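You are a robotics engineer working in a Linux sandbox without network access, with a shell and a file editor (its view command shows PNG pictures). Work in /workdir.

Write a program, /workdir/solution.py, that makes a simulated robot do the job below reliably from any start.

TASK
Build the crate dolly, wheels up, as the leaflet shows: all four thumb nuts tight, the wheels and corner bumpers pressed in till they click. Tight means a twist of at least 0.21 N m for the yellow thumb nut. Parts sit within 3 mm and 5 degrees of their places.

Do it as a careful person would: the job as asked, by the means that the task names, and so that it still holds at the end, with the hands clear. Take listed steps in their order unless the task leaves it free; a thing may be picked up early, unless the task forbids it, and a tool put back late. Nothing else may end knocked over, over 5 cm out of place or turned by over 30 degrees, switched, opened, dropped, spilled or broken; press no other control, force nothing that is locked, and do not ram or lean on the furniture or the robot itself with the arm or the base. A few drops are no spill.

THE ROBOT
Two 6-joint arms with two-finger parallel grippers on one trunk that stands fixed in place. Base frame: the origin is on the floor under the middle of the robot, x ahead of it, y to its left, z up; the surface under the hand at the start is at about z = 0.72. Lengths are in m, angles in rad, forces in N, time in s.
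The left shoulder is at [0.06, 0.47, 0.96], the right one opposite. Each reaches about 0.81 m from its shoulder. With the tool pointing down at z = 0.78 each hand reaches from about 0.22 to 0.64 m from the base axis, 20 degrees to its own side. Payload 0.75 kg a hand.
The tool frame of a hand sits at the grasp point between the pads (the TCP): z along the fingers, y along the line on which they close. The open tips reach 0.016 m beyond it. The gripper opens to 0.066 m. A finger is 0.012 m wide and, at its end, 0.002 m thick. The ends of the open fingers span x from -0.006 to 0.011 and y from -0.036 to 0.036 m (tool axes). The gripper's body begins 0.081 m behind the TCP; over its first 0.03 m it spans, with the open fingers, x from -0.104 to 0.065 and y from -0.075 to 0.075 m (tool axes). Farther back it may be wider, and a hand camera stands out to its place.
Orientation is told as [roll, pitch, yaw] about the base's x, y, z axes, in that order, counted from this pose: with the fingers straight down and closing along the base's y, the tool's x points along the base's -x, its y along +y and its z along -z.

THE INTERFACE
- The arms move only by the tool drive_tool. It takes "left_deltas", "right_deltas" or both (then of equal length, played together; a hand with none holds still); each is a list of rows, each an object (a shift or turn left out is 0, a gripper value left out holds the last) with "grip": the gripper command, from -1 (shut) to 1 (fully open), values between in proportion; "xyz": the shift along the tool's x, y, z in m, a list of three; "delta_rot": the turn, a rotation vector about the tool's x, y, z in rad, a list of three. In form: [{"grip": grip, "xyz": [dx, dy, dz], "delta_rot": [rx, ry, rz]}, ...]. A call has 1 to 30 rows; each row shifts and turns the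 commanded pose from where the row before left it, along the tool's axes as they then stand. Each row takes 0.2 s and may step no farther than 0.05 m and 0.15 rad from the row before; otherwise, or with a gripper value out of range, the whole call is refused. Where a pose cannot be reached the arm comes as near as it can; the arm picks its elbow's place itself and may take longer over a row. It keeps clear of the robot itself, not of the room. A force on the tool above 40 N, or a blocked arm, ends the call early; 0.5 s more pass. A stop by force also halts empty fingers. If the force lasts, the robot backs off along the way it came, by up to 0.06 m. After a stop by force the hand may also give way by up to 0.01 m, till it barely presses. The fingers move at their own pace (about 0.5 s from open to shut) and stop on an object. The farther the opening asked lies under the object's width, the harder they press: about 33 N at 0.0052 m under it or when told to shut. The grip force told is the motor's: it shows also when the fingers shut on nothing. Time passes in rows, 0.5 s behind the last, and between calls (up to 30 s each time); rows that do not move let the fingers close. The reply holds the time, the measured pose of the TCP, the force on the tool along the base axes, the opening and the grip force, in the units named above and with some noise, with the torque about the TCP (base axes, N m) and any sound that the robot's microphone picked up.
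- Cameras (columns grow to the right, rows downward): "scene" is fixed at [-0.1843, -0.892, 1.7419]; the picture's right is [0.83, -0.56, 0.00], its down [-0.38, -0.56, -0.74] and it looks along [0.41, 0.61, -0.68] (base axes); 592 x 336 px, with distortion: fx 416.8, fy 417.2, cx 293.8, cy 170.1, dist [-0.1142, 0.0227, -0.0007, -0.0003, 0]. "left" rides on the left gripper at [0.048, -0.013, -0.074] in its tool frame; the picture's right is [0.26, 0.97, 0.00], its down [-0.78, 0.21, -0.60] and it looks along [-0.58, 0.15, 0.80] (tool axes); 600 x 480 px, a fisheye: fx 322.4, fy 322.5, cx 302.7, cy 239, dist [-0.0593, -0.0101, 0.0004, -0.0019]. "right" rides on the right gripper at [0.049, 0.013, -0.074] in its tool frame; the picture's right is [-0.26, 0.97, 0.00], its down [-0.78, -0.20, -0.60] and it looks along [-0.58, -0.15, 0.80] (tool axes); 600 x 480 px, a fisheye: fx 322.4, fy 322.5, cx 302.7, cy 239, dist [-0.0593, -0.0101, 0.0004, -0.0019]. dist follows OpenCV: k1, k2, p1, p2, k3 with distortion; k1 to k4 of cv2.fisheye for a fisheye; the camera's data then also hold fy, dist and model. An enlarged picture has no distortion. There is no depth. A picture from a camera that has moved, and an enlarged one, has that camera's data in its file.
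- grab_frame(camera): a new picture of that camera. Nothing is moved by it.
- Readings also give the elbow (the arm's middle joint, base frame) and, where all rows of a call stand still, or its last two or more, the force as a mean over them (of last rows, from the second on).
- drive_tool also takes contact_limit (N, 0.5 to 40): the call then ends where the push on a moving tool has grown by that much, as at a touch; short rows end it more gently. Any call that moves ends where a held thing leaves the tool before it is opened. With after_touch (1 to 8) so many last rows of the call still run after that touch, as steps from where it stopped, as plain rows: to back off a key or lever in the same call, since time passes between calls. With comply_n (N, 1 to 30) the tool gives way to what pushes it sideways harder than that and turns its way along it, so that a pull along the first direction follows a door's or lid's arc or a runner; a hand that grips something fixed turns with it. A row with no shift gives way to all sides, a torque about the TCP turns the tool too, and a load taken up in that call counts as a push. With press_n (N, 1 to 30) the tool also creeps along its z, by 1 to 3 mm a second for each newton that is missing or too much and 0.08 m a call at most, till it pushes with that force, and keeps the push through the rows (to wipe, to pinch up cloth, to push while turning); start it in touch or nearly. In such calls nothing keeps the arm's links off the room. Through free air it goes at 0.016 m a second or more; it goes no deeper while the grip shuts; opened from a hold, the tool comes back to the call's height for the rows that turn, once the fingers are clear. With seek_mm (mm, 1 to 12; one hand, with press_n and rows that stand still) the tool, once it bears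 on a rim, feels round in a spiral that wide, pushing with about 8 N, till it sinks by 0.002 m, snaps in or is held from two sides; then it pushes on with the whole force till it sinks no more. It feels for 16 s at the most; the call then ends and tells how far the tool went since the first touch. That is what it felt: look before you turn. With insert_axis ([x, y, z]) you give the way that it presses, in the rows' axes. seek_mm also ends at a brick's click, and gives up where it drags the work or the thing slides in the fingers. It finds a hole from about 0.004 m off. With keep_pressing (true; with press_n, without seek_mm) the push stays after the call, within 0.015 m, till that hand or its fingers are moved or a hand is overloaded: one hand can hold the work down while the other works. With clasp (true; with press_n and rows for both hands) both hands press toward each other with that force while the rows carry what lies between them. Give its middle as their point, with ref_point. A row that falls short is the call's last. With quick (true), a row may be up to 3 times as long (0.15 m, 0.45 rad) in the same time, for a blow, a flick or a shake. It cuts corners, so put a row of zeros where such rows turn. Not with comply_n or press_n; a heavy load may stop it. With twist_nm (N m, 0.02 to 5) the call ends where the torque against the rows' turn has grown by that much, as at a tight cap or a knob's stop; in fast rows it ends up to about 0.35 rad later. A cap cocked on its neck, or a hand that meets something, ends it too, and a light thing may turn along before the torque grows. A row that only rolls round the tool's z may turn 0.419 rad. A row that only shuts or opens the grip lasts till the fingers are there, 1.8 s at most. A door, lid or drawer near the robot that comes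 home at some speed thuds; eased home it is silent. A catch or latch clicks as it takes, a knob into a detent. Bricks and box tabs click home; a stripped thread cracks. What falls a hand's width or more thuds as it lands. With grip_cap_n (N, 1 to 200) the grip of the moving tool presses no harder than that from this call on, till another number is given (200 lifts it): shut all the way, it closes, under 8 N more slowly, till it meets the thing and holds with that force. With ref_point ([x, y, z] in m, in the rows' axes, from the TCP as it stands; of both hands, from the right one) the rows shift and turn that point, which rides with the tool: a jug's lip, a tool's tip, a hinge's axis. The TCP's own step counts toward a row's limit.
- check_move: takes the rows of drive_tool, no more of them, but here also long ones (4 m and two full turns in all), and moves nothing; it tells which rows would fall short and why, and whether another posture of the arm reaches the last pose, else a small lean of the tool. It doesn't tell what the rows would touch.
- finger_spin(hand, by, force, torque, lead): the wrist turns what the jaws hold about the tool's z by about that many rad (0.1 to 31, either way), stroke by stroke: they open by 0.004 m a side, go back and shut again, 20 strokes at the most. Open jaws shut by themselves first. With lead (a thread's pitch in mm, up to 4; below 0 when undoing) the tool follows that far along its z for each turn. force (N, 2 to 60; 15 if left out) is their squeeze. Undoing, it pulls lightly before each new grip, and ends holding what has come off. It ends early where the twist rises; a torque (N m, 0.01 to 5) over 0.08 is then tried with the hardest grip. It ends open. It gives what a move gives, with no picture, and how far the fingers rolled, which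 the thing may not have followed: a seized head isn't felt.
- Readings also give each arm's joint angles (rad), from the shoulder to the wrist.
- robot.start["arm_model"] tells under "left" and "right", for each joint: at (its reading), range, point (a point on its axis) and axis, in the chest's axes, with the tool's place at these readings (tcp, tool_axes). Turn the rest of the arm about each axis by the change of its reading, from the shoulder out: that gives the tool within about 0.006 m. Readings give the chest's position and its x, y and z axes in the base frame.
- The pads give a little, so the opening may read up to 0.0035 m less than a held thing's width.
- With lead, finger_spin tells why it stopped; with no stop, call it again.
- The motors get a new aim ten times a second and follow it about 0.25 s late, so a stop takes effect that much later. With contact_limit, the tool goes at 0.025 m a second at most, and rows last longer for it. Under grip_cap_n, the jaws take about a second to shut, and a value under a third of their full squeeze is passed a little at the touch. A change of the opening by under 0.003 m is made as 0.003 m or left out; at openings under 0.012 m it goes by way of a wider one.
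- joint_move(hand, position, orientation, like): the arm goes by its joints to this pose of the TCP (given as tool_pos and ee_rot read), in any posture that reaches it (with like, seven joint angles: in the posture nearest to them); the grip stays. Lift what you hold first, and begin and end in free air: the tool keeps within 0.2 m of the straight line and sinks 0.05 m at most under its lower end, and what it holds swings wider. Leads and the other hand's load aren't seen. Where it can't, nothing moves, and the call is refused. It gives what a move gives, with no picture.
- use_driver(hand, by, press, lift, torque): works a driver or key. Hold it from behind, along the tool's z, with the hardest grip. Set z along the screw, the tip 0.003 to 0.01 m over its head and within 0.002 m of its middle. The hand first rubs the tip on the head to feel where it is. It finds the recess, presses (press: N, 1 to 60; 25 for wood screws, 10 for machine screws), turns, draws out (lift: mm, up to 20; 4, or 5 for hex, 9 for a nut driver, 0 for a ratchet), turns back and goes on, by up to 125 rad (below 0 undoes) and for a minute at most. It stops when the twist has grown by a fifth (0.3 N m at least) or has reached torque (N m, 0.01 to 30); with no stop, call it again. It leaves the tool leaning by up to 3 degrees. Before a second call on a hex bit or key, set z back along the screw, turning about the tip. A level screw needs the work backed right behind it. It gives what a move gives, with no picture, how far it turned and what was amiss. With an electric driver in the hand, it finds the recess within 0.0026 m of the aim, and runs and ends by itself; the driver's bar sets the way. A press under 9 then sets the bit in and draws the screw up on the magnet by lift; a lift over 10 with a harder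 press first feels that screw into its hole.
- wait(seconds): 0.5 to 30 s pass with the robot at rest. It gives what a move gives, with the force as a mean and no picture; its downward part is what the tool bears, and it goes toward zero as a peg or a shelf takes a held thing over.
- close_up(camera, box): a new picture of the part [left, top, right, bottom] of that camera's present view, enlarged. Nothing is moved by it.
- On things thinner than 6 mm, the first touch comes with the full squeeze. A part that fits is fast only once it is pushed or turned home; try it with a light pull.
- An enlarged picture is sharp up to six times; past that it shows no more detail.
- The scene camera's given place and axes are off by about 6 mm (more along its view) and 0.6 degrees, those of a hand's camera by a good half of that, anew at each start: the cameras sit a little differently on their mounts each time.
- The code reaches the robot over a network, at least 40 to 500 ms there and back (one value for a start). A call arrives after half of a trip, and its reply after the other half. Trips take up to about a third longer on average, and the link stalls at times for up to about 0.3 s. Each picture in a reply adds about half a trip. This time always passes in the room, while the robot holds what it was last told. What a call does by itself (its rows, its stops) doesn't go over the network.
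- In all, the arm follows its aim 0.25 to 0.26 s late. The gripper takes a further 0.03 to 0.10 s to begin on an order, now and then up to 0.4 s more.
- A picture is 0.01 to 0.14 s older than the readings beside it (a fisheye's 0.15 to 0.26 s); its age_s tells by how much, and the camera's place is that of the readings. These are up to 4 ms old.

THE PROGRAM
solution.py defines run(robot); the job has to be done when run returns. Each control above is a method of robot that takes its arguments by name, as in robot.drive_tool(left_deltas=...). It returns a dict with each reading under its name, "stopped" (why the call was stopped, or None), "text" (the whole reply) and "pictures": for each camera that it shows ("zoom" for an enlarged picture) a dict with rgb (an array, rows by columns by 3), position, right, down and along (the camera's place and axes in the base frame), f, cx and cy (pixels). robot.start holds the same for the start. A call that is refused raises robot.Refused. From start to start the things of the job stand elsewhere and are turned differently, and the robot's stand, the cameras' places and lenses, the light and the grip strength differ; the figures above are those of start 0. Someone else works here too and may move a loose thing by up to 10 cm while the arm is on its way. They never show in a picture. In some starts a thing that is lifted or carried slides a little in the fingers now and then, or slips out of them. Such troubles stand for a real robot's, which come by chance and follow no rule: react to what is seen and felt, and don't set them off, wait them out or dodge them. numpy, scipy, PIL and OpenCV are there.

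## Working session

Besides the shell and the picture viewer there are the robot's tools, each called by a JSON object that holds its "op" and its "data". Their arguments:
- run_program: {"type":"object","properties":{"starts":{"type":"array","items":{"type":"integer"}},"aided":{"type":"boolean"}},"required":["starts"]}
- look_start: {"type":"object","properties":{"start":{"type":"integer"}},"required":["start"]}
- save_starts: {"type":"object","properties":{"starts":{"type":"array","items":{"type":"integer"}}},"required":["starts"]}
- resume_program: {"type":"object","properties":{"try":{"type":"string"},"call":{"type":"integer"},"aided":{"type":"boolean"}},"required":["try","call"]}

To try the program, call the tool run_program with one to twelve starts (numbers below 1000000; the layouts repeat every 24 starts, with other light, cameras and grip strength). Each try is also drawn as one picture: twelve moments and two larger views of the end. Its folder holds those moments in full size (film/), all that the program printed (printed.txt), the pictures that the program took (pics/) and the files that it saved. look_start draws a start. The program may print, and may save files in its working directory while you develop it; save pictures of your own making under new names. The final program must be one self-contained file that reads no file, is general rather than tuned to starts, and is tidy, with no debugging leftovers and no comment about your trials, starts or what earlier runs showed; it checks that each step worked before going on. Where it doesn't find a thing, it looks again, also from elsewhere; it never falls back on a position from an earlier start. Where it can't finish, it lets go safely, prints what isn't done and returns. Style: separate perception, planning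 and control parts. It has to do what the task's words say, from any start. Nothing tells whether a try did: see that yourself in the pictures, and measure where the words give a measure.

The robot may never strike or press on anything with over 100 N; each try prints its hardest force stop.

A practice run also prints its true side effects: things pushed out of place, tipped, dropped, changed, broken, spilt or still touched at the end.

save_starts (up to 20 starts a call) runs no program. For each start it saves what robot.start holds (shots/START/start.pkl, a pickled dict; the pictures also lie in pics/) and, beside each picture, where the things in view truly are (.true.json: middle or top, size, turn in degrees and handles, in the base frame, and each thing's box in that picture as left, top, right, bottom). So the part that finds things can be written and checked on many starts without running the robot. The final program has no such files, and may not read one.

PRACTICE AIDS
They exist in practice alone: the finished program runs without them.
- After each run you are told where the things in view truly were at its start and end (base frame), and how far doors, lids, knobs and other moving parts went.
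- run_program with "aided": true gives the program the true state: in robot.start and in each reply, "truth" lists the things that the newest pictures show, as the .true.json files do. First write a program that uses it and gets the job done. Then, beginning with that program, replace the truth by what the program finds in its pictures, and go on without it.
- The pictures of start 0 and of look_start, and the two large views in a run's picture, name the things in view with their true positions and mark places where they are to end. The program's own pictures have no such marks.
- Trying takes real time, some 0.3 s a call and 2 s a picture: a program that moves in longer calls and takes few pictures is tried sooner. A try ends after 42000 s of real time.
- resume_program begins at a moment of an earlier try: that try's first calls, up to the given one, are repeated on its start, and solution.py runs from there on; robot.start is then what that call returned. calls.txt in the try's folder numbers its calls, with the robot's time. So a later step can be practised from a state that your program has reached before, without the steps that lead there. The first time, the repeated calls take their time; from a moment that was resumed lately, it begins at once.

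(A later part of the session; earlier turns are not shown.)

{"op": "run_program", "data": {"starts": [12,13,14,15,16,17,18,19,20,21,22,23]}}

```text
start 12: the program ran to its end; ended at 1491 s after 847 calls; force stops 0; side effects: none; picture: runs/020_start12/film.png
truly, at the start (base frame, m): dolly brace middle [0.357, 0.192, 0.74], turned -90.0 degrees; dolly brace middle [0.357, -0.152, 0.74], turned -90.0 degrees; wheel fork middle [0.466, 0.278, 0.747], turned -90.0 degrees; wheel fork middle [0.593, 0.278, 0.747], turned -90.0 degrees; wheel fork middle [0.465, -0.238, 0.747], turned -90.0 degrees; wheel fork middle [0.592, -0.238, 0.747], turned -90.0 degrees; yellow thumb nut middle [0.398, 0.513, 0.728], turned -110.0 degrees; dolly wheel middle [0.474, 0.347, 0.745], turned 110.0 degrees; corner bumper middle [0.346, 0.428, 0.736], turned -5.0 degrees; yellow thumb nut middle [0.485, 0.518, 0.728], turned 97.0 degrees; dolly wheel middle [0.63, 0.343, 0.745], turned -29.0 degrees; corner bumper middle [0.597, 0.413, 0.736], turned -90.0 degrees; yellow thumb nut middle [0.446, -0.309, 0.734], turned 55.0 degrees; dolly wheel middle [0.507, -0.308, 0.751], turned -90.0 degrees; corner bumper middle [0.68, -0.343, 0.734], turned -48.0 degrees; yellow thumb nut middle [0.34, -0.433, 0.728], turned 125.0 degrees
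truly, at the end (base frame, m): dolly brace middle [0.366, 0.02, 0.752], turned -101.0 degrees; dolly brace middle [0.496, -0.006, 0.749], turned -101.0 degrees; wheel fork middle [0.517, 0.098, 0.773], turned 169.0 degrees; wheel fork middle [0.388, 0.124, 0.777], turned 169.0 degrees; wheel fork middle [0.346, -0.085, 0.778], turned -11.0 degrees; wheel fork middle [0.475, -0.11, 0.774], turned -11.0 degrees; yellow thumb nut middle [0.398, 0.513, 0.728], turned -110.0 degrees; dolly wheel middle [0.475, 0.347, 0.745], turned 112.0 degrees; yellow thumb nut middle [0.51, 0.064, 0.771], turned 18.0 degrees; dolly wheel middle [0.631, 0.343, 0.745], turned -29.0 degrees; corner bumper middle [0.598, 0.413, 0.736], turned -90.0 degrees; yellow thumb nut middle [0.352, -0.051, 0.768], turned 144.0 degrees; dolly wheel middle [0.508, -0.308, 0.751], turned -90.0 degrees; corner bumper middle [0.681, -0.342, 0.734], turned -47.0 degrees; dolly wheel middle [0.598, -0.308, 0.751], turned -90.0 degrees; corner bumper middle [0.491, -0.434, 0.73], turned 149.0 degrees
stopped early

start 13: the program ran to its end; ended at 1552 s after 1042 calls; force stops 0; side effects: none; picture: runs/020_start13/film.png
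truly, at the start (base frame, m): dolly brace middle [0.307, 0.042, 0.74], turned -90.0 degrees; dolly brace middle [0.307, -0.302, 0.74], turned -90.0 degrees; wheel fork middle [0.421, 0.298, 0.746], turned -75.0 degrees; wheel fork middle [0.542, 0.128, 0.747], turned -90.0 degrees; wheel fork middle [0.415, -0.388, 0.747], turned -90.0 degrees; wheel fork middle [0.542, -0.388, 0.747], turned -90.0 degrees; yellow thumb nut middle [0.241, 0.14, 0.728], turned 41.0 degrees; dolly wheel middle [0.374, 0.204, 0.745], turned -138.0 degrees; corner bumper middle [0.297, 0.283, 0.736], turned -161.0 degrees; yellow thumb nut middle [0.623, 0.349, 0.728], turned -74.0 degrees; dolly wheel middle [0.549, 0.185, 0.745], turned -84.0 degrees; corner bumper middle [0.547, 0.263, 0.736], turned -90.0 degrees; yellow thumb nut middle [0.377, -0.455, 0.734], turned -90.0 degrees; dolly wheel middle [0.457, -0.458, 0.751], turned -90.0 degrees; corner bumper middle [0.294, -0.495, 0.736], turned 80.0 degrees; yellow thumb nut middle [0.482, -0.558, 0.731], turned 110.0 degrees
truly, at the end (base frame, m): dolly brace middle [0.453, -0.066, 0.748], turned -91.0 degrees; dolly brace middle [0.322, -0.064, 0.752], turned -91.0 degrees; wheel fork middle [0.455, 0.04, 0.773], turned -179.0 degrees; wheel fork middle [0.324, 0.041, 0.777], turned 179.0 degrees; wheel fork middle [0.453, -0.173, 0.773], turned -1.0 degrees; wheel fork middle [0.321, -0.171, 0.777], turned -1.0 degrees; yellow thumb nut middle [0.323, 0.007, 0.767], turned -174.0 degrees; dolly wheel middle [0.455, 0.068, 0.786], turned 180.0 degrees; corner bumper middle [0.298, 0.284, 0.736], turned -161.0 degrees; yellow thumb nut middle [0.455, 0.005, 0.763], turned -46.0 degrees; dolly wheel middle [0.325, 0.07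, 0.79], turned 179.0 degrees; corner bumper middle [0.547, 0.264, 0.736], turned -90.0 degrees; yellow thumb nut middle [0.453, -0.139, 0.763], turned 8.0 degrees; dolly wheel middle [0.453, -0.201, 0.786], turned 179.0 degrees; corner bumper middle [0.295, -0.494, 0.736], turned 79.0 degrees; yellow thumb nut middle [0.321, -0.137, 0.767], turned 172.0 degrees
stopped early

start 14: the program ran to its end; ended at 1426 s after 797 calls; force stops 0; side effects: none; picture: runs/020_start14/film.png
truly, at the start (base frame, m): dolly brace middle [0.407, 0.192, 0.74], turned -90.0 degrees; dolly brace middle [0.407, -0.152, 0.74], turned -90.0 degrees; wheel fork middle [0.516, 0.278, 0.747], turned -90.0 degrees; wheel fork middle [0.643, 0.278, 0.747], turned -90.0 degrees; wheel fork middle [0.515, -0.238, 0.747], turned -90.0 degrees; wheel fork middle [0.642, -0.238, 0.747], turned -90.0 degrees; yellow thumb nut middle [0.526, 0.346, 0.734], turned -148.0 degrees; dolly wheel middle [0.471, 0.484, 0.739], turned -30.0 degrees; corner bumper middle [0.622, 0.5, 0.73], turned -177.0 degrees; yellow thumb nut middle [0.443, 0.407, 0.734], turned 170.0 degrees; dolly wheel middle [0.706, 0.418, 0.745], turned -80.0 degrees; corner bumper middle [0.705, 0.336, 0.736], turned -85.0 degrees; yellow thumb nut middle [0.477, -0.305, 0.734], turned -90.0 degrees; dolly wheel middle [0.557, -0.308, 0.751], turned -90.0 degrees; corner bumper middle [0.745, -0.333, 0.73], turned -61.0 degrees; yellow thumb nut middle [0.417, -0.434, 0.728], turned -68.0 degrees
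truly, at the end (base frame, m): dolly brace middle [0.404, 0.053, 0.753], turned -94.0 degrees; dolly brace middle [0.536, 0.045, 0.748], turned -94.0 degrees; wheel fork middle [0.543, 0.15, 0.773], turned 176.0 degrees; wheel fork middle [0.412, 0.159, 0.778], turned 177.0 degrees; wheel fork middle [0.398, -0.053, 0.778], turned -4.0 degrees; wheel fork middle [0.529, -0.062, 0.774], turned -4.0 degrees; yellow thumb nut middle [0.616, 0.131, 0.734], turned 171.0 degrees; dolly wheel middle [0.471, 0.484, 0.739], turned -30.0 degrees; corner bumper middle [0.622, 0.5, 0.73], turned -177.0 degrees; yellow thumb nut middle [0.541, 0.116, 0.763], turned -78.0 degrees; dolly wheel middle [0.707, 0.418, 0.745], turned -81.0 degrees; corner bumper middle [0.706, 0.336, 0.736], turned -85.0 degrees; yellow thumb nut middle [0.531, -0.028, 0.771], turned -79.0 degrees; dolly wheel middle [0.557, -0.308, 0.751], turned -90.0 degrees; corner bumper middle [0.745, -0.333, 0.73], turned -61.0 degrees; yellow thumb nut middle [0.4, -0.019, 0.768], turned 73.0 degrees
Not done: far left wheel, far left bumper, far right nut, far right wheel, far right bumper, near left nut, near left wheel, near left bumper, near right wheel, near right bumper

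start 15: the program ran to its end; ended at 1675 s after 1037 calls; force stops 0; side effects: none; picture: runs/020_start15/film.png
truly, at the start (base frame, m): dolly brace middle [0.357, 0.192, 0.74], turned -90.0 degrees; dolly brace middle [0.357, -0.152, 0.74], turned -90.0 degrees; wheel fork middle [0.465, 0.278, 0.747], turned -90.0 degrees; wheel fork middle [0.592, 0.278, 0.747], turned -90.0 degrees; wheel fork middle [0.465, -0.238, 0.747], turned -90.0 degrees; wheel fork middle [0.592, -0.238, 0.747], turned -90.0 degrees; yellow thumb nut middle [0.337, 0.425, 0.734], turned -161.0 degrees; dolly wheel middle [0.566, 0.515, 0.739], turned -155.0 degrees; corner bumper middle [0.372, 0.49, 0.73], turned -11.0 degrees; yellow thumb nut middle [0.297, 0.333, 0.728], turned -100.0 degrees; dolly wheel middle [0.567, 0.391, 0.745], turned 136.0 degrees; corner bumper middle [0.669, 0.376, 0.736], turned 176.0 degrees; yellow thumb nut middle [0.41, -0.288, 0.734], turned -19.0 degrees; dolly wheel middle [0.472, -0.302, 0.745], turned -169.0 degrees; corner bumper middle [0.446, -0.428, 0.73], turned -51.0 degrees; yellow thumb nut middle [0.672, -0.422, 0.728], turned 48.0 degrees
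truly, at the end (base frame, m): dolly brace middle [0.357, 0.004, 0.754], turned -111.0 degrees; dolly brace middle [0.479, -0.042, 0.748], turned -111.0 degrees; wheel fork middle [0.519, 0.056, 0.773], turned 159.0 degrees; wheel fork middle [0.395, 0.103, 0.779], turned 160.0 degrees; wheel fork middle [0.32, -0.095, 0.779], turned -21.0 degrees; wheel fork middle [0.443, -0.143, 0.773], turned -21.0 degrees; yellow thumb nut middle [0.382, 0.071, 0.769], turned 52.0 degrees; dolly wheel middle [0.405, 0.129, 0.792], turned 160.0 degrees; corner bumper middle [0.372, 0.49, 0.73], turned -11.0 degrees; dolly wheel middle [0.529, 0.082, 0.786], turned 159.0 degrees; corner bumper middle [0.672, 0.376, 0.735], turned 176.0 degrees; dolly wheel middle [0.433, -0.17, 0.786], turned -21.0 degrees; corner bumper middle [0.449, -0.43, 0.73], turned -51.0 degrees; yellow thumb nut middle [0.331, -0.064, 0.769], turned 50.0 degrees; dolly wheel middle [0.31, -0.122, 0.792], turned 159.0 degrees; corner bumper middle [0.512, -0.435, 0.73], turned 175.0 degrees
stopped early

start 16: the program ran to its end; ended at 1309 s after 852 calls; force stops 0; side effects: none; picture: runs/020_start16/film.png
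truly, at the start (base frame, m): dolly brace middle [0.357, 0.192, 0.74], turned -90.0 degrees; dolly brace middle [0.357, -0.152, 0.74], turned -90.0 degrees; wheel fork middle [0.466, 0.278, 0.747], turned -90.0 degrees; wheel fork middle [0.625, 0.481, 0.744], turned 41.0 degrees; wheel fork middle [0.465, -0.238, 0.747], turned -90.0 degrees; wheel fork middle [0.611, -0.237, 0.747], turned 92.0 degrees; yellow thumb nut middle [0.381, 0.52, 0.728], turned -175.0 degrees; dolly wheel middle [0.506, 0.393, 0.745], turned -72.0 degrees; corner bumper middle [0.35, 0.393, 0.736], turned 2.0 degrees; yellow thumb nut middle [0.482, 0.486, 0.728], turned 30.0 degrees; dolly wheel middle [0.576, 0.304, 0.745], turned -65.0 degrees; corner bumper middle [0.66, 0.358, 0.736], turned 139.0 degrees; yellow thumb nut middle [0.427, -0.305, 0.734], turned -90.0 degrees; dolly wheel middle [0.507, -0.308, 0.751], turned -90.0 degrees; corner bumper middle [0.592, -0.41, 0.734], turned -166.0 degrees; yellow thumb nut middle [0.444, -0.426, 0.728], turned -159.0 degrees
truly, at the end (base frame, m): dolly brace middle [0.385, 0.064, 0.752], turned -93.0 degrees; dolly brace middle [0.516, 0.057, 0.748], turned -93.0 degrees; wheel fork middle [0.523, 0.163, 0.773], turned 177.0 degrees; wheel fork middle [0.391, 0.17, 0.777], turned 177.0 degrees; wheel fork middle [0.511, -0.05, 0.773], turned -3.0 degrees; wheel fork middle [0.38, -0.043, 0.777], turned -3.0 degrees; yellow thumb nut middle [0.381, 0.52, 0.728], turned -175.0 degrees; dolly wheel middle [0.507, 0.393, 0.745], turned -73.0 degrees; corner bumper middle [0.351, 0.393, 0.736], turned 2.0 degrees; yellow thumb nut middle [0.52, 0.129, 0.763], turned -80.0 degrees; dolly wheel middle [0.437, 0.285, 0.745], turned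 83.0 degrees; corner bumper middle [0.661, 0.358, 0.736], turned 139.0 degrees; yellow thumb nut middle [0.513, -0.015, 0.763], turned -88.0 degrees; dolly wheel middle [0.508, -0.308, 0.751], turned -90.0 degrees; corner bumper middle [0.592, -0.411, 0.734], turned -166.0 degrees; yellow thumb nut middle [0.381, -0.008, 0.767], turned -105.0 degrees
truly, parts that move: barcode reader clear key slides from 0 (shut) to 2 (open) mm: -0 at the start, -0 to -0 on the way, -0 at the end; barcode reader power key slides from 0 (shut) to 2 (open) mm: -0 at the start, -0 to -0 on the way, -0 at the end
stopped early

start 17: the program ran to its end; ended at 1776 s after 1113 calls; force stops 0; side effects: none; picture: runs/020_start17/film.png
truly, at the start (base frame, m): dolly brace middle [0.307, 0.142, 0.74], turned -90.0 degrees; dolly brace middle [0.307, -0.202, 0.74], turned -90.0 degrees; wheel fork middle [0.393, 0.327, 0.747], turned -75.0 degrees; wheel fork middle [0.543, 0.228, 0.747], turned -90.0 degrees; wheel fork middle [0.415, -0.288, 0.747], turned -90.0 degrees; wheel fork middle [0.6, -0.276, 0.747], turned -82.0 degrees; yellow thumb nut middle [0.248, 0.139, 0.728], turned 165.0 degrees; dolly wheel middle [0.464, 0.435, 0.739], turned -12.0 degrees; corner bumper middle [0.267, 0.415, 0.73], turned 19.0 degrees; yellow thumb nut middle [0.33, 0.429, 0.728], turned 175.0 degrees; dolly wheel middle [0.509, 0.29, 0.745], turned -29.0 degrees; corner bumper middle [0.592, 0.311, 0.736], turned 3.0 degrees; yellow thumb nut middle [0.377, -0.355, 0.734], turned -90.0 degrees; dolly wheel middle [0.626, -0.36, 0.741], turned 0.0 degrees; corner bumper middle [0.368, -0.482, 0.73], turned 103.0 degrees; yellow thumb nut middle [0.29,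 -0.432, 0.734], turned 77.0 degrees
truly, at the end (base frame, m): dolly brace middle [0.469, 0.015, 0.748], turned -90.0 degrees; dolly brace middle [0.337, 0.015, 0.752], turned -90.0 degrees; wheel fork middle [0.339, 0.121, 0.777], turned 180.0 degrees; wheel fork middle [0.469, -0.092, 0.773], turned 0.0 degrees; wheel fork middle [0.337, -0.091, 0.777], turned 0.0 degrees; dolly wheel middle [0.339, 0.15, 0.79], turned -180.0 degrees; corner bumper middle [0.267, 0.415, 0.73], turned 19.0 degrees; yellow thumb nut middle [0.337, 0.087, 0.767], turned 14.0 degrees; dolly wheel middle [0.47, 0.15, 0.786], turned -180.0 degrees; corner bumper middle [0.596, 0.313, 0.736], turned 2.0 degrees; yellow thumb nut middle [0.469, -0.058, 0.763], turned -11.0 degrees; corner bumper middle [0.37, -0.482, 0.73], turned 104.0 degrees; yellow thumb nut middle [0.337, -0.057, 0.767], turned -147.0 degrees; dolly wheel middle [0.338, -0.12, 0.79], turned -180.0 degrees; corner bumper middle [0.435, -0.443, 0.736], turned -45.0 degrees; barcode reader clear key middle [0.316, 0.588, 0.763], slid to -0.0 (shut 0.0, open 0.002)
truly, parts that move: barcode reader clear key slides from 0 (shut) to 2 (open) mm: -0 at the start, -0 to -0 on the way, -0 at the end
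stopped early

start 18: the program ran to its end; ended at 440 s after 233 calls; force stops 0; side effects: none; picture: runs/020_start18/film.png
truly, at the start (base frame, m): dolly brace middle [0.407, 0.242, 0.74], turned -90.0 degrees; dolly brace middle [0.407, -0.102, 0.74], turned -90.0 degrees; wheel fork middle [0.43, 0.483, 0.747], turned -69.0 degrees; wheel fork middle [0.643, 0.328, 0.747], turned -90.0 degrees; wheel fork middle [0.515, -0.188, 0.747], turned -90.0 degrees; wheel fork middle [0.642, -0.188, 0.747], turned -90.0 degrees; yellow thumb nut middle [0.347, 0.402, 0.728], turned 9.0 degrees; dolly wheel middle [0.634, 0.565, 0.739], turned -77.0 degrees; corner bumper middle [0.533, 0.439, 0.736], turned 16.0 degrees; yellow thumb nut middle [0.348, 0.205, 0.728], turned -158.0 degrees; dolly wheel middle [0.694, 0.389, 0.745], turned -42.0 degrees; corner bumper middle [0.629, 0.457, 0.736], turned -90.0 degrees; yellow thumb nut middle [0.462, -0.237, 0.734], turned 80.0 degrees; dolly wheel middle [0.557, -0.258, 0.751], turned -90.0 degrees; corner bumper middle [0.584, -0.359, 0.735], turned 19.0 degrees; yellow thumb nut middle [0.495, -0.382, 0.728], turned 65.0 degrees
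truly, at the end (base frame, m): dolly brace middle [0.342, 0.126, 0.752], turned -91.0 degrees; dolly brace middle [0.549, -0.305, 0.752], turned -179.0 degrees; wheel fork middle [0.43, 0.483, 0.747], turned -69.0 degrees; wheel fork middle [0.481, 0.426, 0.747], turned -180.0 degrees; wheel fork middle [0.516, -0.188, 0.747], turned -90.0 degrees; wheel fork middle [0.643, -0.188, 0.747], turned -90.0 degrees; yellow thumb nut middle [0.347, 0.402, 0.728], turned 9.0 degrees; dolly wheel middle [0.634, 0.565, 0.739], turned -77.0 degrees; corner bumper middle [0.533, 0.439, 0.736], turned 16.0 degrees; yellow thumb nut middle [0.603, 0.4, 0.734], turned 68.0 degrees; dolly wheel middle [0.694, 0.389, 0.745], turned -44.0 degrees; corner bumper middle [0.629, 0.457, 0.736], turned -90.0 degrees; yellow thumb nut middle [0.462, -0.237, 0.734], turned 80.0 degrees; dolly wheel middle [0.557, -0.258, 0.751], turned -90.0 degrees; corner bumper middle [0.584, -0.359, 0.735], turned 19.0 degrees; dolly wheel middle [0.659, -0.297, 0.745], turned 161.0 degrees
Not done: far brace, far left fork, far left nut, far left wheel, far left bumper, far right fork, far right nut, far right wheel, far right bumper, near left fork, near left nut, near left wheel, near left bumper, near right fork, near right nut, near right wheel, near right bumper

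start 19: the program ran to its end; ended at 463 s after 271 calls; force stops 0; side effects: none; picture: runs/020_start19/film.png
truly, at the start (base frame, m): dolly brace middle [0.407, 0.092, 0.74], turned -90.0 degrees; dolly brace middle [0.407, -0.252, 0.74], turned -90.0 degrees; wheel fork middle [0.513, 0.219, 0.747], turned -162.0 degrees; wheel fork middle [0.642, 0.178, 0.747], turned -90.0 degrees; wheel fork middle [0.515, -0.338, 0.747], turned -90.0 degrees; wheel fork middle [0.642, -0.338, 0.747], turned -90.0 degrees; yellow thumb nut middle [0.348, 0.167, 0.728], turned -96.0 degrees; dolly wheel middle [0.568, 0.409, 0.739], turned -141.0 degrees; corner bumper middle [0.479, 0.425, 0.73], turned 134.0 degrees; yellow thumb nut middle [0.433, 0.285, 0.734], turned -97.0 degrees; dolly wheel middle [0.612, 0.301, 0.745], turned 126.0 degrees; corner bumper middle [0.692, 0.307, 0.736], turned 69.0 degrees; yellow thumb nut middle [0.477, -0.405, 0.734], turned -90.0 degrees; dolly wheel middle [0.557, -0.408, 0.751], turned -90.0 degrees; corner bumper middle [0.547, -0.504, 0.736], turned -63.0 degrees; yellow thumb nut middle [0.41, -0.521, 0.728], turned 142.0 degrees
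truly, at the end (base frame, m): dolly brace middle [0.475, -0.114, 0.752], turned -91.0 degrees; dolly brace middle [0.345, -0.111, 0.752], turned -91.0 degrees; wheel fork middle [0.478, -0.008, 0.777], turned 180.0 degrees; wheel fork middle [0.657, 0.1, 0.747], turned -63.0 degrees; wheel fork middle [0.341, -0.218, 0.777], turned -1.0 degrees; wheel fork middle [0.473, -0.221, 0.777], turned -1.0 degrees; yellow thumb nut middle [0.348, 0.167, 0.728], turned -96.0 degrees; dolly wheel middle [0.568, 0.409, 0.739], turned -141.0 degrees; yellow thumb nut middle [0.433, 0.285, 0.734], turned -97.0 degrees; dolly wheel middle [0.612, 0.301, 0.745], turned 128.0 degrees; corner bumper middle [0.692, 0.307, 0.736], turned 69.0 degrees; yellow thumb nut middle [0.477, -0.405, 0.734], turned -90.0 degrees; dolly wheel middle [0.557, -0.408, 0.751], turned -90.0 degrees; corner bumper middle [0.547, -0.504, 0.736], turned -63.0 degrees; yellow thumb nut middle [0.41, -0.521, 0.728], turned 142.0 degrees; dolly wheel middle [0.729, -0.408, 0.739], turned 38.0 degrees
Not done: far left nut, far left wheel, far left bumper, far right nut, far right wheel, far right bumper, near left fork, near left nut, near left wheel, near left bumper, near right nut, near right wheel, near right bumper

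start 20: the program ran to its end; ended at 1315 s after 891 calls; force stops 0; side effects: none; picture: runs/020_start20/film.png
truly, at the start (base frame, m): dolly brace middle [0.307, 0.192, 0.74], turned -90.0 degrees; dolly brace middle [0.307, -0.152, 0.74], turned -90.0 degrees; wheel fork middle [0.319, 0.442, 0.747], turned -123.0 degrees; wheel fork middle [0.543, 0.278, 0.747], turned -90.0 degrees; wheel fork middle [0.415, -0.238, 0.747], turned -90.0 degrees; wheel fork middle [0.542, -0.238, 0.747], turned -90.0 degrees; yellow thumb nut middle [0.245, 0.257, 0.728], turned 1.0 degrees; dolly wheel middle [0.407, 0.449, 0.739], turned 78.0 degrees; corner bumper middle [0.465, 0.43, 0.736], turned 96.0 degrees; yellow thumb nut middle [0.389, 0.527, 0.728], turned 21.0 degrees; dolly wheel middle [0.603, 0.341, 0.745], turned -82.0 degrees; corner bumper middle [0.524, 0.383, 0.736], turned 87.0 degrees; yellow thumb nut middle [0.377, -0.305, 0.734], turned -90.0 degrees; dolly wheel middle [0.648, -0.306, 0.739], turned -89.0 degrees; corner bumper middle [0.542, -0.393, 0.736], turned 113.0 degrees; yellow thumb nut middle [0.473, -0.408, 0.731], turned 129.0 degrees
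truly, at the end (base frame, m): dolly brace middle [0.315, 0.018, 0.752], turned -73.0 degrees; dolly brace middle [0.442, 0.058, 0.749], turned -73.0 degrees; wheel fork middle [0.284, 0.119, 0.778], turned -162.0 degrees; wheel fork middle [0.411, 0.158, 0.775], turned -162.0 degrees; wheel fork middle [0.349, -0.083, 0.776], turned 17.0 degrees; wheel fork middle [0.475, -0.043, 0.773], turned 18.0 degrees; yellow thumb nut middle [0.421, 0.126, 0.764], turned -140.0 degrees; dolly wheel middle [0.407, 0.449, 0.739], turned 78.0 degrees; corner bumper middle [0.466, 0.43, 0.736], turned 96.0 degrees; yellow thumb nut middle [0.295, 0.086, 0.768], turned -30.0 degrees; dolly wheel middle [0.604, 0.341, 0.745], turned -83.0 degrees; corner bumper middle [0.525, 0.383, 0.736], turned 87.0 degrees; yellow thumb nut middle [0.338, -0.051, 0.767], turned -17.0 degrees; dolly wheel middle [0.648, -0.306, 0.739], turned -89.0 degrees; corner bumper middle [0.543, -0.393, 0.736], turned 113.0 degrees; yellow thumb nut middle [0.464, -0.011, 0.766], turned 132.0 degrees
stopped early

start 21: the program ran to its end; ended at 190 s after 109 calls; force stops 0; side effects: none; picture: runs/020_start21/film.png
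truly, at the start (base frame, m): dolly brace middle [0.357, 0.142, 0.74], turned -90.0 degrees; dolly brace middle [0.357, -0.202, 0.74], turned -90.0 degrees; wheel fork middle [0.466, 0.228, 0.747], turned -90.0 degrees; wheel fork middle [0.593, 0.228, 0.747], turned -90.0 degrees; wheel fork middle [0.465, -0.288, 0.747], turned -90.0 degrees; wheel fork middle [0.63, -0.279, 0.747], turned -78.0 degrees; yellow thumb nut middle [0.295, 0.215, 0.728], turned -80.0 degrees; dolly wheel middle [0.302, 0.158, 0.739], turned 84.0 degrees; corner bumper middle [0.45, 0.331, 0.736], turned 144.0 degrees; yellow thumb nut middle [0.38, 0.386, 0.734], turned -78.0 degrees; dolly wheel middle [0.657, 0.294, 0.745], turned 104.0 degrees; corner bumper middle [0.558, 0.306, 0.736], turned -151.0 degrees; yellow thumb nut middle [0.427, -0.355, 0.734], turned -90.0 degrees; dolly wheel middle [0.507, -0.358, 0.751], turned -90.0 degrees; corner bumper middle [0.676, -0.439, 0.734], turned -50.0 degrees; yellow thumb nut middle [0.354, -0.484, 0.728], turned -172.0 degrees
truly, at the end (base frame, m): dolly brace middle [0.519, -0.029, 0.751], turned -90.0 degrees; dolly brace middle [0.466, -0.029, 0.746], turned -90.0 degrees; wheel fork middle [0.466, 0.228, 0.747], turned -90.0 degrees; wheel fork middle [0.593, 0.228, 0.747], turned -90.0 degrees; wheel fork middle [0.465, -0.288, 0.747], turned -90.0 degrees; wheel fork middle [0.63, -0.279, 0.747], turned -78.0 degrees; yellow thumb nut middle [0.514, 0.354, 0.734], turned -50.0 degrees; corner bumper middle [0.45, 0.331, 0.736], turned 144.0 degrees; yellow thumb nut middle [0.38, 0.386, 0.734], turned -78.0 degrees; dolly wheel middle [0.657, 0.294, 0.745], turned 103.0 degrees; corner bumper middle [0.558, 0.306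, 0.736], turned -151.0 degrees; yellow thumb nut middle [0.427, -0.355, 0.734], turned -90.0 degrees; dolly wheel middle [0.507, -0.358, 0.751], turned -90.0 degrees; corner bumper middle [0.676, -0.439, 0.734], turned -50.0 degrees; yellow thumb nut middle [0.354, -0.484, 0.728], turned -172.0 degrees; dolly wheel middle [0.597, -0.358, 0.751], turned -90.0 degrees
Not done: far brace, far left fork, far left nut, far left wheel, far left bumper, far right fork, far right nut, far right wheel, far right bumper, near left fork, near left nut, near left wheel, near left bumper, near right fork, near right nut, near right wheel, near right bumper

start 22: the program ran to its end; ended at 808 s after 518 calls; force stops 0; side effects: none; picture: runs/020_start22/film.png
truly, at the start (base frame, m): dolly brace middle [0.357, 0.092, 0.74], turned -90.0 degrees; dolly brace middle [0.357, -0.252, 0.74], turned -90.0 degrees; wheel fork middle [0.466, 0.21, 0.747], turned 9.0 degrees; wheel fork middle [0.638, 0.169, 0.747], turned -93.0 degrees; wheel fork middle [0.465, -0.338, 0.747], turned -90.0 degrees; wheel fork middle [0.592, -0.338, 0.747], turned -90.0 degrees; yellow thumb nut middle [0.512, 0.371, 0.728], turned -94.0 degrees; dolly wheel middle [0.584, 0.392, 0.739], turned 80.0 degrees; corner bumper middle [0.388, 0.382, 0.73], turned -5.0 degrees; yellow thumb nut middle [0.325, 0.289, 0.734], turned -70.0 degrees; dolly wheel middle [0.654, 0.289, 0.745], turned -97.0 degrees; corner bumper middle [0.597, 0.313, 0.736], turned -90.0 degrees; yellow thumb nut middle [0.427, -0.405, 0.734], turned -90.0 degrees; dolly wheel middle [0.507, -0.408, 0.751], turned -90.0 degrees; corner bumper middle [0.496, -0.532, 0.73], turned -136.0 degrees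; yellow thumb nut middle [0.372, -0.439, 0.734], turned 111.0 degrees
truly, at the end (base frame, m): dolly brace middle [0.468, -0.017, 0.748], turned -91.0 degrees; dolly brace middle [0.337, -0.014, 0.754], turned -91.0 degrees; wheel fork middle [0.471, 0.089, 0.773], turned 179.0 degrees; wheel fork middle [0.339, 0.092, 0.779], turned 179.0 degrees; wheel fork middle [0.467, -0.123, 0.773], turned -1.0 degrees; wheel fork middle [0.336, -0.121, 0.779], turned -1.0 degrees; corner bumper middle [0.388, 0.382, 0.73], turned -5.0 degrees; dolly wheel middle [0.654, 0.289, 0.745], turned -99.0 degrees; yellow thumb nut middle [0.467, -0.089, 0.763], turned 35.0 degrees; dolly wheel middle [0.507, -0.408, 0.751], turned -90.0 degrees; corner bumper middle [0.496, -0.532, 0.73], turned -136.0 degrees; yellow thumb nut middle [0.372, -0.439, 0.734], turned 111.0 degrees; dolly wheel middle [0.672, -0.399, 0.739], turned -89.0 degrees; corner bumper middle [0.575, -0.505, 0.735], turned 44.0 degrees; dolly kit board middle [0.492, -0.08, 0.728], turned -90.0 degrees; dolly deck middle [0.402, -0.016, 0.752], turned -91.0 degrees
stopped early

start 23: the program ran to its end; ended at 956 s after 645 calls; force stops 0; side effects: dolly fork2 is still touched; picture: runs/020_start23/film.png
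truly, at the start (base frame, m): dolly brace middle [0.357, 0.142, 0.74], turned -90.0 degrees; dolly brace middle [0.357, -0.202, 0.74], turned -90.0 degrees; wheel fork middle [0.331, 0.356, 0.747], turned 86.0 degrees; wheel fork middle [0.593, 0.228, 0.747], turned -90.0 degrees; wheel fork middle [0.465, -0.288, 0.747], turned -90.0 degrees; wheel fork middle [0.61, -0.27, 0.747], turned 103.0 degrees; yellow thumb nut middle [0.443, 0.45, 0.728], turned 170.0 degrees; dolly wheel middle [0.542, 0.459, 0.739], turned 84.0 degrees; corner bumper middle [0.464, 0.291, 0.736], turned 41.0 degrees; yellow thumb nut middle [0.413, 0.226, 0.734], turned 58.0 degrees; dolly wheel middle [0.556, 0.342, 0.745], turned 171.0 degrees; corner bumper middle [0.65, 0.362, 0.736], turned -76.0 degrees; yellow thumb nut middle [0.443, -0.338, 0.734], turned -31.0 degrees; dolly wheel middle [0.549, -0.36, 0.745], turned -90.0 degrees; corner bumper middle [0.529, -0.482, 0.73], turned -2.0 degrees; yellow thumb nut middle [0.394, -0.404, 0.734], turned 32.0 degrees
truly, at the end (base frame, m): dolly brace middle [0.511, -0.026, 0.748], turned -88.0 degrees; dolly brace middle [0.38, -0.029, 0.752], turned -88.0 degrees; wheel fork middle [0.377, 0.076, 0.777], turned -178.0 degrees; wheel fork middle [0.509, 0.081, 0.773], turned -179.0 degrees; wheel fork middle [0.515, -0.131, 0.773], turned 1.0 degrees; wheel fork middle [0.384, -0.136, 0.777], turned 2.0 degrees; yellow thumb nut middle [0.443, 0.45, 0.728], turned 170.0 degrees; dolly wheel middle [0.542, 0.459, 0.739], turned 84.0 degrees; corner bumper middle [0.464, 0.291, 0.736], turned 41.0 degrees; yellow thumb nut middle [0.378, 0.043, 0.767], turned -90.0 degrees; dolly wheel middle [0.556, 0.342, 0.745], turned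 171.0 degrees; corner bumper middle [0.65, 0.362, 0.736], turned -76.0 degrees; yellow thumb nut middle [0.514, -0.098, 0.763], turned -86.0 degrees; dolly wheel middle [0.549, -0.36, 0.745], turned -91.0 degrees; corner bumper middle [0.529, -0.482, 0.73], turned -2.0 degrees; yellow thumb nut middle [0.394, -0.404, 0.734], turned 32.0 degrees
stopped early
```

```bash
cd /workdir; for s in 12 13 14 15 16 17; do echo "=== $s"; grep -E "STEP|TROUBLE|SEARCH|FORGET|LOAD NOT|SEEK|STOP|LARGE|REFUSED" runs/020_start$s/x.txt | cut -c1-125 | sed -e 's/STEP //; s/carry //; s/  */ /g' ; done | head -330
```

```text
=== 12
36 left brace [-135.6 172.5 10. ] grip 2 cost 2.5 to near
61 STOP ['stopped in row 3 (left hand): it sank and bears again, or is held from two sides; the commanded pose is now the mea
62 SEEK -17.44 [ 3.9 -4.6 -3.8]
68 right brace [-135.2 -172.1 9.5] grip 6 cost 1.6 to ('mat', array([ 0., -385., 0.]))
92 Shift(station=(-0.094, -0.022))
123 right brace [ 3.4 -383.2 0.2] grip 7 cost 2.9 to far
153 right fork [ -55. -258.1 0.3] grip 0 cost 0.9 to far right
165 STOP ['stopped in row 15 (right hand): the held thing left the tool; the commanded pose is now the measured one']
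166 TROUBLE stopped in row 15 (right hand): the held thing left the tool; the commanded pose is now the measured one
166 SEARCH fork 0
171 right fork [ 71.8 -257.9 -0. ] grip 1 cost 1.4 to far right
196 SEEK 4.35 [-5. -3.6 -2.1]
209 SEEK 4.44 [-0.1 0.5 -0.4]
220 SEEK 4.57 [ 5.9 3.7 -1.7]
222 TROUBLE the far right fork does not go on
232 right fork [ -14.5 -101. 6. ] grip 7 cost 1.5 to far right
253 SEEK 5.34 [-4.6 -4.5 -2.7]
266 SEEK 5.03 [-4.6 -4.7 -2.3]
279 SEEK 7.33 [-6.4 -6.2 0.5]
281 TROUBLE the far right fork does not go on
290 left fork [-54.9 258.8 0.1] grip 0 cost 1.7 to far left
309 STOP ['stopped in row 3 (left hand): it sank and bears again, or is held from two sides; the commanded pose is now the me
310 SEEK -3.98 [ 3.9 -3. -2.4]
314 SEEK 6.06 [ 5.5 -5.3 2.3]
325 STOP ['stopped in row 3 (left hand): it sank and bears again, or is held from two sides; the commanded pose is now the me
326 SEEK -4.17 [-4.8 3.3 -2.3]
330 SEEK 2.30 [ 5.3 -4.5 0.3]
335 right fork [ -11.5 -100.1 6.1] grip 2 cost 1.9 to far right
358 SEEK 4.42 [-1.1 -0.3 -3.6]
371 SEEK 3.90 [-0.5 0.2 -3. ]
381 SEEK 3.38 [-4. -2.3 -1.7]
384 SEEK 10.28 [-3. -1.6 -1.6]
386 TROUBLE the far right fork does not go on
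396 right fork [-12.8 -98.6 6.2] grip 0 cost 2.2 to far right
421 SEEK 5.22 [-3.4 -2.4 -2.7]
434 SEEK 4.19 [-2.8 -2.1 -2.5]
445 SEEK 5.98 [-5.7 -5.8 -1.7]
447 TROUBLE the far right fork does not go on
456 left fork [ 72. 258.6 0.5] grip 0 cost 2.7 to near left
478 STOP ['stopped in row 3 (left hand): it sank and bears again, or is held from two sides; the commanded pose is now the me
479 SEEK -5.45 [ 2.2 -1.2 -0.4]
483 SEEK 8.37 [ 0.1 0.3 -1. ]
505 TROUBLE the near left fork does not go on
514 right fork [ -14.8 -101.3 5.6] grip 3 cost 2.7 to far right
537 SEEK 3.67 [ 1. 0.1 -0.6]
547 SEEK 4.23 [-5.9 -3.1 -0.1]
560 SEEK 3.27 [-2.3 -0.5 -2.7]
563 SEEK 11.19 [-4.7 -1.1 -0.8]
565 TROUBLE the far right fork does not go on
575 left fork [-13.6 97.9 6.7] grip 1 cost 2.9 to near left
597 STOP ['stopped in row 3 (left hand): it sank and bears again, or is held from two sides; the commanded pose is now the me
598 SEEK -5.03 [ 0. -0.2 -0.8]
602 SEEK 8.68 [-1. -0.2 -1.3]
612 SEEK 2.41 [-3.1 2.9 -2. ]
617 right fork [ 54.8 -172.8 3.8] grip 0 cost 2.9 to near right
648 right fork [ 102.7 -108.9 0.1] grip 4 cost 3.6 to far right
679 left nut [ -7. 498.4 -7.2] grip 1 cost 0.1 to far left
704 STOP ['stopped in row 3 (left hand): it sank and bears again, or is held from two sides; the commanded pose is now the me
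705 SEEK 2.49 [ 8.5 -9.1 0.2]
710 right nut [ -45.8 -329.8 -0.5] grip 0 cost 1.0 to near right
740 fasten right nut near right cost 0.0
844 STOP ['stopped in row 2 (right hand): the held thing left the tool; the commanded pose is now the measured one']
847 TROUBLE stopped in row 2 (right hand): the held thing left the tool; the commanded pose is now the measured one
=== 13
36 right brace [-134.4 172. 8.8] grip 2 cost 1.3 to far
63 right brace [-134.6 -172.5 9.9] grip 0 cost 1.7 to near
94 right fork [ -54.8 -258.6 0.5] grip 0 cost 0.7 to far right
117 SEEK 3.60 [-0.2 0.5 -3.7]
122 right fork [ 72. -258.4 0.3] grip 0 cost 2.3 to near right
144 left fork [ 72.2 258.4 -0.1] grip 1 cost 2.5 to near left
168 STOP ['stopped in row 3 (left hand): it sank and bears again, or is held from two sides; the commanded pose is now the me
169 SEEK -3.67 [ 2.3 -2.2 -2.5]
173 SEEK 9.92 [ 2.7 -2.3 -2.4]
181 TROUBLE something is in the way of the hand
191 left fork [-139.7 163.9 0.6] grip 2 cost 3.0 to near left
219 Shift(station=(-0.094, 0.022))
248 left fork [-49.4 417.4 1.1] grip 0 cost 2.3 to far left
271 right nut [ -64.7 -325.6 -0.6] grip 1 cost 0.2 to far right
294 fasten right nut far right cost 0.0
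407 left nut [181.5 479.6 -7.8] grip 2 cost 0.6 to far left
438 fasten right nut far left cost 0.0
543 left nut [-200.3 269.9 -6.6] grip 7 cost 1.8 to near left
568 fasten right nut near left cost 0.0
672 right nut [ 40. -424.6 -3.3] grip 2 cost 1.8 to near right
695 fasten right nut near right cost 0.0
793 STOP ['stopped in row 2 (right hand): the held thing left the tool; the commanded pose is now the measured one']
796 TROUBLE stopped in row 2 (right hand): the held thing left the tool; the commanded pose is now the measured one
796 fasten right nut near right cost 1.0
814 right wheel [ 14.9 -328. 25.3] grip 0 cost 0.0 to far right
840 fasten right wheel far right cost 0.0
850 right wheel [ 105.1 -328.6 24.5] grip 0 cost 3.8 to near right
875 fasten right wheel near right cost 0.0
884 left wheel [-67.9 334.6 19.5] grip 10 cost 7.1 to far left
916 fasten left wheel far left cost 0.0
928 left wheel [106.9 315.7 20.2] grip 11 cost 9.6 to near left
956 fasten left wheel near left cost 0.1
966 left bumper [104.8 393.6 -0.5] grip 0 cost 0.0 to far left
977 TROUBLE the fingers did not close on the bumper
977 right bumper [ 129.8 -408.3 -0.8] grip 0 cost 0.0 to far right
991 TROUBLE the fingers did not close on the bumper
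991 right bumper [ 129.8 -408.3 -0.1] grip 1 cost 0.1 to far right
1005 TROUBLE the fingers did not close on the bumper
1005 left bumper [105.1 393. 0.2] grip 1 cost 0.2 to far left
1019 TROUBLE the fingers did not close on the bumper
1019 left bumper [-144. 414.2 -2.7] grip 7 cost 0.3 to far left
1030 TROUBLE the fingers did not close on the bumper
1030 right bumper [-147.4 -365.4 -0.4] grip 7 cost 0.3 to far right
1042 TROUBLE the fingers did not close on the bumper
=== 14
36 SEARCH wheel 0
77 left brace [-135.4 172.1 9.7] grip 3 cost 3.1 to near
102 right brace [-135. -172.3 9.4] grip 9 cost 7.2 to ('deck', array([-12., -90., 4.]))
123 right fork [ -55.2 -257.8 0.5] grip 0 cost 1.1 to ('mat', array([ 60., -385., 0.]))
144 right fork [ 71.3 -259.2 1.2] grip 2 cost 2.2 to ('mat', array([ -60., -385., 0.]))
165 Shift(station=(-0.135, -0.022))
192 right brace [-11.8 -88.8 5. ] grip 3 cost 2.1 to far
212 STOP ['stopped in row 3 (right hand): it sank and bears again, or is held from two sides; the commanded pose is now the m
213 SEEK 6.03 [-3. -0.7 -1.1]
226 left fork [-55.6 257.7 0.5] grip 0 cost 1.0 to far left
257 right fork [ -59.8 -384.8 0.1] grip 0 cost 1.0 to far right
280 STOP ['stopped in row 3 (right hand): it sank and bears again, or is held from two sides; the commanded pose is now the m
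281 SEEK -7.51 [-0.5 -0.7 0.5]
293 STOP ['stopped in row 3 (right hand): it sank and bears again, or is held from two sides; the commanded pose is now the m
294 SEEK -6.37 [-1.2 -0.9 -0.8]
298 SEEK 4.69 [ 2.8 3.7 -0.1]
311 right fork [ 62.6 -381.6 0.4] grip 0 cost 2.1 to near right
335 STOP ['stopped in row 3 (right hand): it sank and bears again, or is held from two sides; the commanded pose is now the m
336 SEEK -5.17 [ 2.1 3. -0.1]
340 SEEK 6.69 [-2.3 -3.2 0.1]
351 STOP ['stopped in row 3 (right hand): it sank and bears again, or is held from two sides; the commanded pose is now the m
352 SEEK -6.10 [ 0.6 0.1 -1.2]
356 SEEK 4.59 [-1. 0.7 -1.3]
373 left fork [ 72.8 258.6 -0.5] grip 1 cost 2.6 to near left
403 left nut [-15.9 326.5 -1. ] grip 1 cost 0.1 to far left
423 STOP ['stopped in row 3 (left hand): it sank and bears again, or is held from two sides; the commanded pose is now the me
424 SEEK 1.56 [ 12.5 -11.4 -3.8]
435 STOP ['stopped in row 3 (left hand): it sank and bears again, or is held from two sides; the commanded pose is now the me
436 SEEK 1.28 [ 1.3 -1.6 -0.2]
443 STOP ['stopped in row 3 (left hand): it sank and bears again, or is held from two sides; the commanded pose is now the me
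444 SEEK 0.81 [ 1.1 -1.6 -0.3]
446 TROUBLE the far left nut does not go on
457 right nut [ -65.2 -325.3 -0.1] grip 1 cost 0.1 to far right
481 STOP ['stopped in row 3 (right hand): it sank and bears again, or is held from two sides; the commanded pose is now the m
482 SEEK 0.46 [-9. -7.5 -2.1]
493 STOP ['stopped in row 3 (right hand): it sank and bears again, or is held from two sides; the commanded pose is now the m
494 SEEK 0.25 [ 4.8 5.3 -0.8]
499 left nut [-98.8 387.6 -0.7] grip 0 cost 0.1 to far left
521 TROUBLE something is in the way of the hand
531 left nut [-108.1 77.3 0.4] grip 7 cost 0.3 to far left
558 fasten left nut far left cost 0.1
656 right nut [-123.8 -454.2 -7.5] grip 0 cost 1.0 to near right
680 STOP ['stopped in row 3 (right hand): it sank and bears again, or is held from two sides; the commanded pose is now the m
681 SEEK 3.32 [-3.2 -6.1 -2.1]
686 fasten right nut near right cost 0.0
768 TROUBLE the deck is not where it was
777 fasten right nut near right cost 1.0
795 None
=== 15
36 left brace [-135.3 172.4 9.6] grip 2 cost 2.0 to near
62 right brace [-135.4 -172. 9.9] grip 5 cost 2.3 to ('mat', array([ 0., -385., 0.]))
81 Shift(station=(-0.094, -0.022))
112 right brace [ -2.6 -386.3 -0.4] grip 5 cost 9.0 to ('deck', array([-12., 0., 4.]))
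136 right brace [-11.5 0.7 4.6] grip 2 cost 2.4 to far
161 left fork [-55.1 258.1 0.1] grip 0 cost 0.8 to far left
186 right fork [ 71.5 -258.4 0.9] grip 0 cost 1.3 to far right
212 left fork [ 72.1 257.9 -0.4] grip 0 cost 2.3 to near left
236 right fork [ -55.3 -258.1 0.4] grip 0 cost 2.5 to near right
260 right nut [ -81.4 -308. -0.7] grip 0 cost 0.0 to far right
279 fasten right nut far right cost 0.0
396 left nut [-195.3 313.1 -6.3] grip 7 cost 0.3 to far left
419 STOP ['stopped in row 3 (left hand): it sank and bears again, or is held from two sides; the commanded pose is now the me
420 SEEK 4.20 [-4. 4.2 -2.1]
425 fasten left nut far left cost 0.8
522 right nut [ 180.1 -442.6 -5.8] grip 2 cost 1.8 to near right
549 fasten right nut near right cost 0.0
635 TROUBLE the near right nut does not run home
635 fasten right nut near right cost 1.0
655 left nut [-154.2 406.1 -3.1] grip 16 cost 4.3 to near left
684 fasten left nut near left cost 0.0
781 TROUBLE the near left nut does not run home
781 fasten left nut near left cost 1.0
794 STOP ['stopped in row 2 (left hand): the held thing left the tool; the commanded pose is now the measured one']
797 TROUBLE stopped in row 2 (left hand): the held thing left the tool; the commanded pose is now the measured one
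797 fasten left nut near left cost 2.0
813 right wheel [ -20.6 -322.1 21. ] grip 29 cost 6.4 to far right
840 fasten right wheel far right cost 0.1
852 left wheel [ 74.6 371.1 20.3] grip 10 cost 8.6 to far left
882 fasten left wheel far left cost 0.4
892 right wheel [ 202.3 -329.3 12.5] grip 12 cost 9.6 to near right
920 fasten right wheel near right cost 0.1
932 left wheel [ 73.7 495.5 14. ] grip 28 cost 10.0 to near left
960 fasten left wheel near left cost 0.0
972 right bumper [ -46.3 -449.2 -7.7] grip 0 cost 0.0 to far right
985 TROUBLE the fingers did not close on the bumper
985 right bumper [ 21.4 -456. -8.2] grip 1 cost 0.2 to far right
999 TROUBLE the fingers did not close on the bumper
999 right bumper [ 19.6 -454.8 -5.8] grip 7 cost 0.3 to far right
1011 TROUBLE the fingers did not close on the bumper
1011 right bumper [ -47.8 -448. -6.1] grip 2 cost 0.7 to far right
1024 TROUBLE the fingers did not close on the bumper
1024 right bumper [ 18.9 -455. -6.2] grip 0 cost 1.6 to far right
1037 TROUBLE the fingers did not close on the bumper
=== 16
36 left brace [-135.3 172.6 10. ] grip 1 cost 1.9 to near
62 right brace [-135. -172. 9.6] grip 6 cost 3.2 to ('mat', array([ 0., -385., 0.]))
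82 Shift(station=(-0.094, -0.022))
111 right brace [ 0.4 -385.7 -0.2] grip 6 cost 2.7 to far
133 STOP ['stopped in row 3 (right hand): it sank and bears again, or is held from two sides; the commanded pose is now the m
134 SEEK -14.18 [ 5.1 4.7 -0.8]
141 right fork [ -55.2 -258.6 0.8] grip 0 cost 0.8 to far right
165 left fork [-54.8 258.6 0.5] grip 0 cost 1.0 to far left
193 left fork [152.4 438.1 -2.6] grip 0 cost 2.5 to near left
217 STOP ['stopped in row 3 (left hand): it sank and bears again, or is held from two sides; the commanded pose is now the me
218 SEEK -4.33 [-2. 1.7 -3.6]
222 SEEK 10.27 [-3. 4.5 -0.7]
239 STOP ['stopped in row 3 (left hand): it sank and bears again, or is held from two sides; the commanded pose is now the me
240 SEEK -4.25 [ 0.4 -2. -2.3]
244 SEEK 9.36 [-0.2 1.9 -1.1]
246 TROUBLE the near left fork does not go on
256 left fork [-12.8 97.5 6.3] grip 1 cost 2.4 to near left
278 right fork [ 148.1 -256.3 -0.3] grip 7 cost 3.1 to near right
305 right nut [ -65.1 -325.2 -0.2] grip 0 cost 0.0 to far right
330 fasten right nut far right cost 0.0
442 left nut [-10.1 467.7 -7.4] grip 1 cost 0.1 to far left
466 SEEK 10.89 [ 3.7 -3.6 -1.2]
479 fasten left nut far left cost 0.6
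573 STOP ['stopped in row 2 (left hand): the held thing left the tool; the commanded pose is now the measured one']
576 TROUBLE stopped in row 2 (left hand): the held thing left the tool; the commanded pose is now the measured one
576 fasten left nut far left cost 1.8
593 right nut [ -47.8 -447. -7.6] grip 0 cost 1.0 to near right
614 SEEK 11.13 [-5.9 -5.6 -0.3]
625 SEEK 10.24 [-3.4 -3.7 -1.8]
637 SEEK 10.21 [-2.4 -3. 0.4]
639 TROUBLE the near right nut does not go on
647 right nut [-109.1 -74.8 0.7] grip 1 cost 1.1 to near right
672 fasten right nut near right cost 0.0
766 TROUBLE the deck is not where it was
775 fasten right nut near right cost 1.0
793 STOP ['stopped in row 2 (right hand): the held thing left the tool; the commanded pose is now the measured one']
796 TROUBLE stopped in row 2 (right hand): the held thing left the tool; the commanded pose is now the measured one
796 fasten right nut near right cost 2.0
810 STOP ['stopped in row 2 (right hand): the held thing left the tool; the commanded pose is now the measured one']
813 TROUBLE stopped in row 2 (right hand): the held thing left the tool; the commanded pose is now the measured one
813 fasten left nut near right cost 1.2
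831 STOP ['stopped in row 2 (left hand): the held thing left the tool; the commanded pose is now the measured one']
834 TROUBLE stopped in row 2 (left hand): the held thing left the tool; the commanded pose is now the measured one
834 fasten left nut near right cost 1.8
849 STOP ['stopped in row 2 (left hand): the held thing left the tool; the commanded pose is now the measured one']
852 TROUBLE stopped in row 2 (left hand): the held thing left the tool; the commanded pose is now the measured one
=== 17
36 right brace [-134.2 -172.2 8.9] grip 0 cost 1.7 to near
66 left nut [-193.6 170. -6.5] grip 0 cost 0.0 to ('mat', array([100., 385., 0.]))
89 left brace [-134.5 172.2 9.6] grip 1 cost 3.1 to ('deck', array([-12., 65., 4.]))
111 left fork [ 72.2 258.3 -0.5] grip 7 cost 1.8 to ('mat', array([-140., 385., 0.]))
131 Shift(station=(-0.05, 0.022))
156 right brace [-11.9 65.6 3.9] grip 2 cost 3.1 to far
187 left fork [-77. 350.4 0.2] grip 0 cost 0.9 to far left
212 right fork [ -54.6 -258.4 0.6] grip 0 cost 1.0 to far right
231 STOP ['stopped in row 3 (right hand): it sank and bears again, or is held from two sides; the commanded pose is now the m
232 SEEK -3.72 [ 5.2 5. -2. ]
236 SEEK 7.50 [ 5.6 5.1 -1.1]
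243 SEEK -3.76 [ 1.6 0.9 -1.3]
247 SEEK 7.67 [ 3.7 3.8 -2.1]
255 STOP ['right hand out of reach, approached as far as the arm can: row 3 (row 3: joint 2 at its end (1 is at the shoulder)
256 SEEK 4.54 [-0.1 -0.5 -2.2]
261 right fork [ 130.4 -250.1 -1. ] grip 0 cost 2.1 to near right
286 SEEK 9.68 [1.7 1.8 2.1]
292 STOP ['stopped in row 3 (right hand): it sank and bears again, or is held from two sides; the commanded pose is now the m
293 SEEK -3.25 [ 2.6 3.3 -0.7]
297 SEEK 8.95 [0.9 1.5 0.4]
314 left fork [-140.9 384.8 -0.1] grip 7 cost 2.7 to near left
338 left nut [104.3 383.1 -0. ] grip 0 cost 0.0 to far left
362 SEEK 12.86 [-0.6 1.1 -1.7]
375 fasten left nut far left cost 0.0
476 right nut [ -64.8 -325. -0.8] grip 1 cost 0.1 to far right
495 STOP ['stopped in row 3 (right hand): it sank and bears again, or is held from two sides; the commanded pose is now the m
496 SEEK 2.59 [-1.5 -2.2 -3.9]
501 fasten right nut far right cost 0.5
594 right nut [-151.3 -402.2 -1. ] grip 7 cost 1.3 to near right
614 SEEK 11.06 [ 2.2 2.4 -2.8]
626 SEEK 11.79 [ 0.4 0.5 -0.8]
637 STOP ['stopped in row 3 (right hand): it sank and bears again, or is held from two sides; the commanded pose is now the m
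638 SEEK 4.02 [ 0.1 -0.6 -1.4]
643 fasten right nut near right cost 0.0
742 left nut [-111.5 459.7 -6.6] grip 7 cost 1.3 to near left
771 fasten left nut near left cost 0.0
864 right wheel [ 184.5 -329.9 13. ] grip 31 cost 3.0 to far right
885 STOP ['stopped in row 3 (right hand): it sank and bears again, or is held from two sides; the commanded pose is now the m
886 SEEK -2.55 [ 0.2 1.1 -2.6]
892 left wheel [ 67.1 320.6 19.7] grip 11 cost 8.3 to far left
923 fasten left wheel far left cost 0.0
934 right wheel [ 47.2 -318.4 19.4] grip 11 cost 9.5 to near right
962 fasten right wheel near right cost 0.0
972 left wheel [ 22.1 465.8 13.1] grip 11 cost 10.0 to near left
1000 fasten left wheel near left cost 0.0
1009 left bumper [149.9 341.6 -0.3] grip 0 cost 0.0 to far left
1022 TROUBLE the fingers did not close on the bumper
1022 right bumper [ -7.4 -415.6 -2. ] grip 0 cost 0.0 to far right
1034 TROUBLE the fingers did not close on the bumper
1034 right bumper [ -7.8 -414.3 0. ] grip 1 cost 0.2 to far right
1049 TROUBLE the fingers did not close on the bumper
1049 right bumper [ -74.1 -452.3 -6.7] grip 7 cost 0.3 to far right
1060 TROUBLE the fingers did not close on the bumper
1060 left bumper [149.8 341.6 -0.9] grip 7 cost 0.3 to far left
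1075 TROUBLE the fingers did not close on the bumper
1075 right bumper [ -74.1 -453.1 -6.2] grip 2 cost 0.8 to far right
1090 TROUBLE the fingers did not close on the bumper
1090 left bumper [151.2 342. -1. ] grip 2 cost 1.2 to far left
1102 TROUBLE the fingers did not close on the bumper
1102 left bumper [-173.7 445.8 -7.4] grip 8 cost 1.4 to far left
1113 TROUBLE the fingers did not close on the bumper
```

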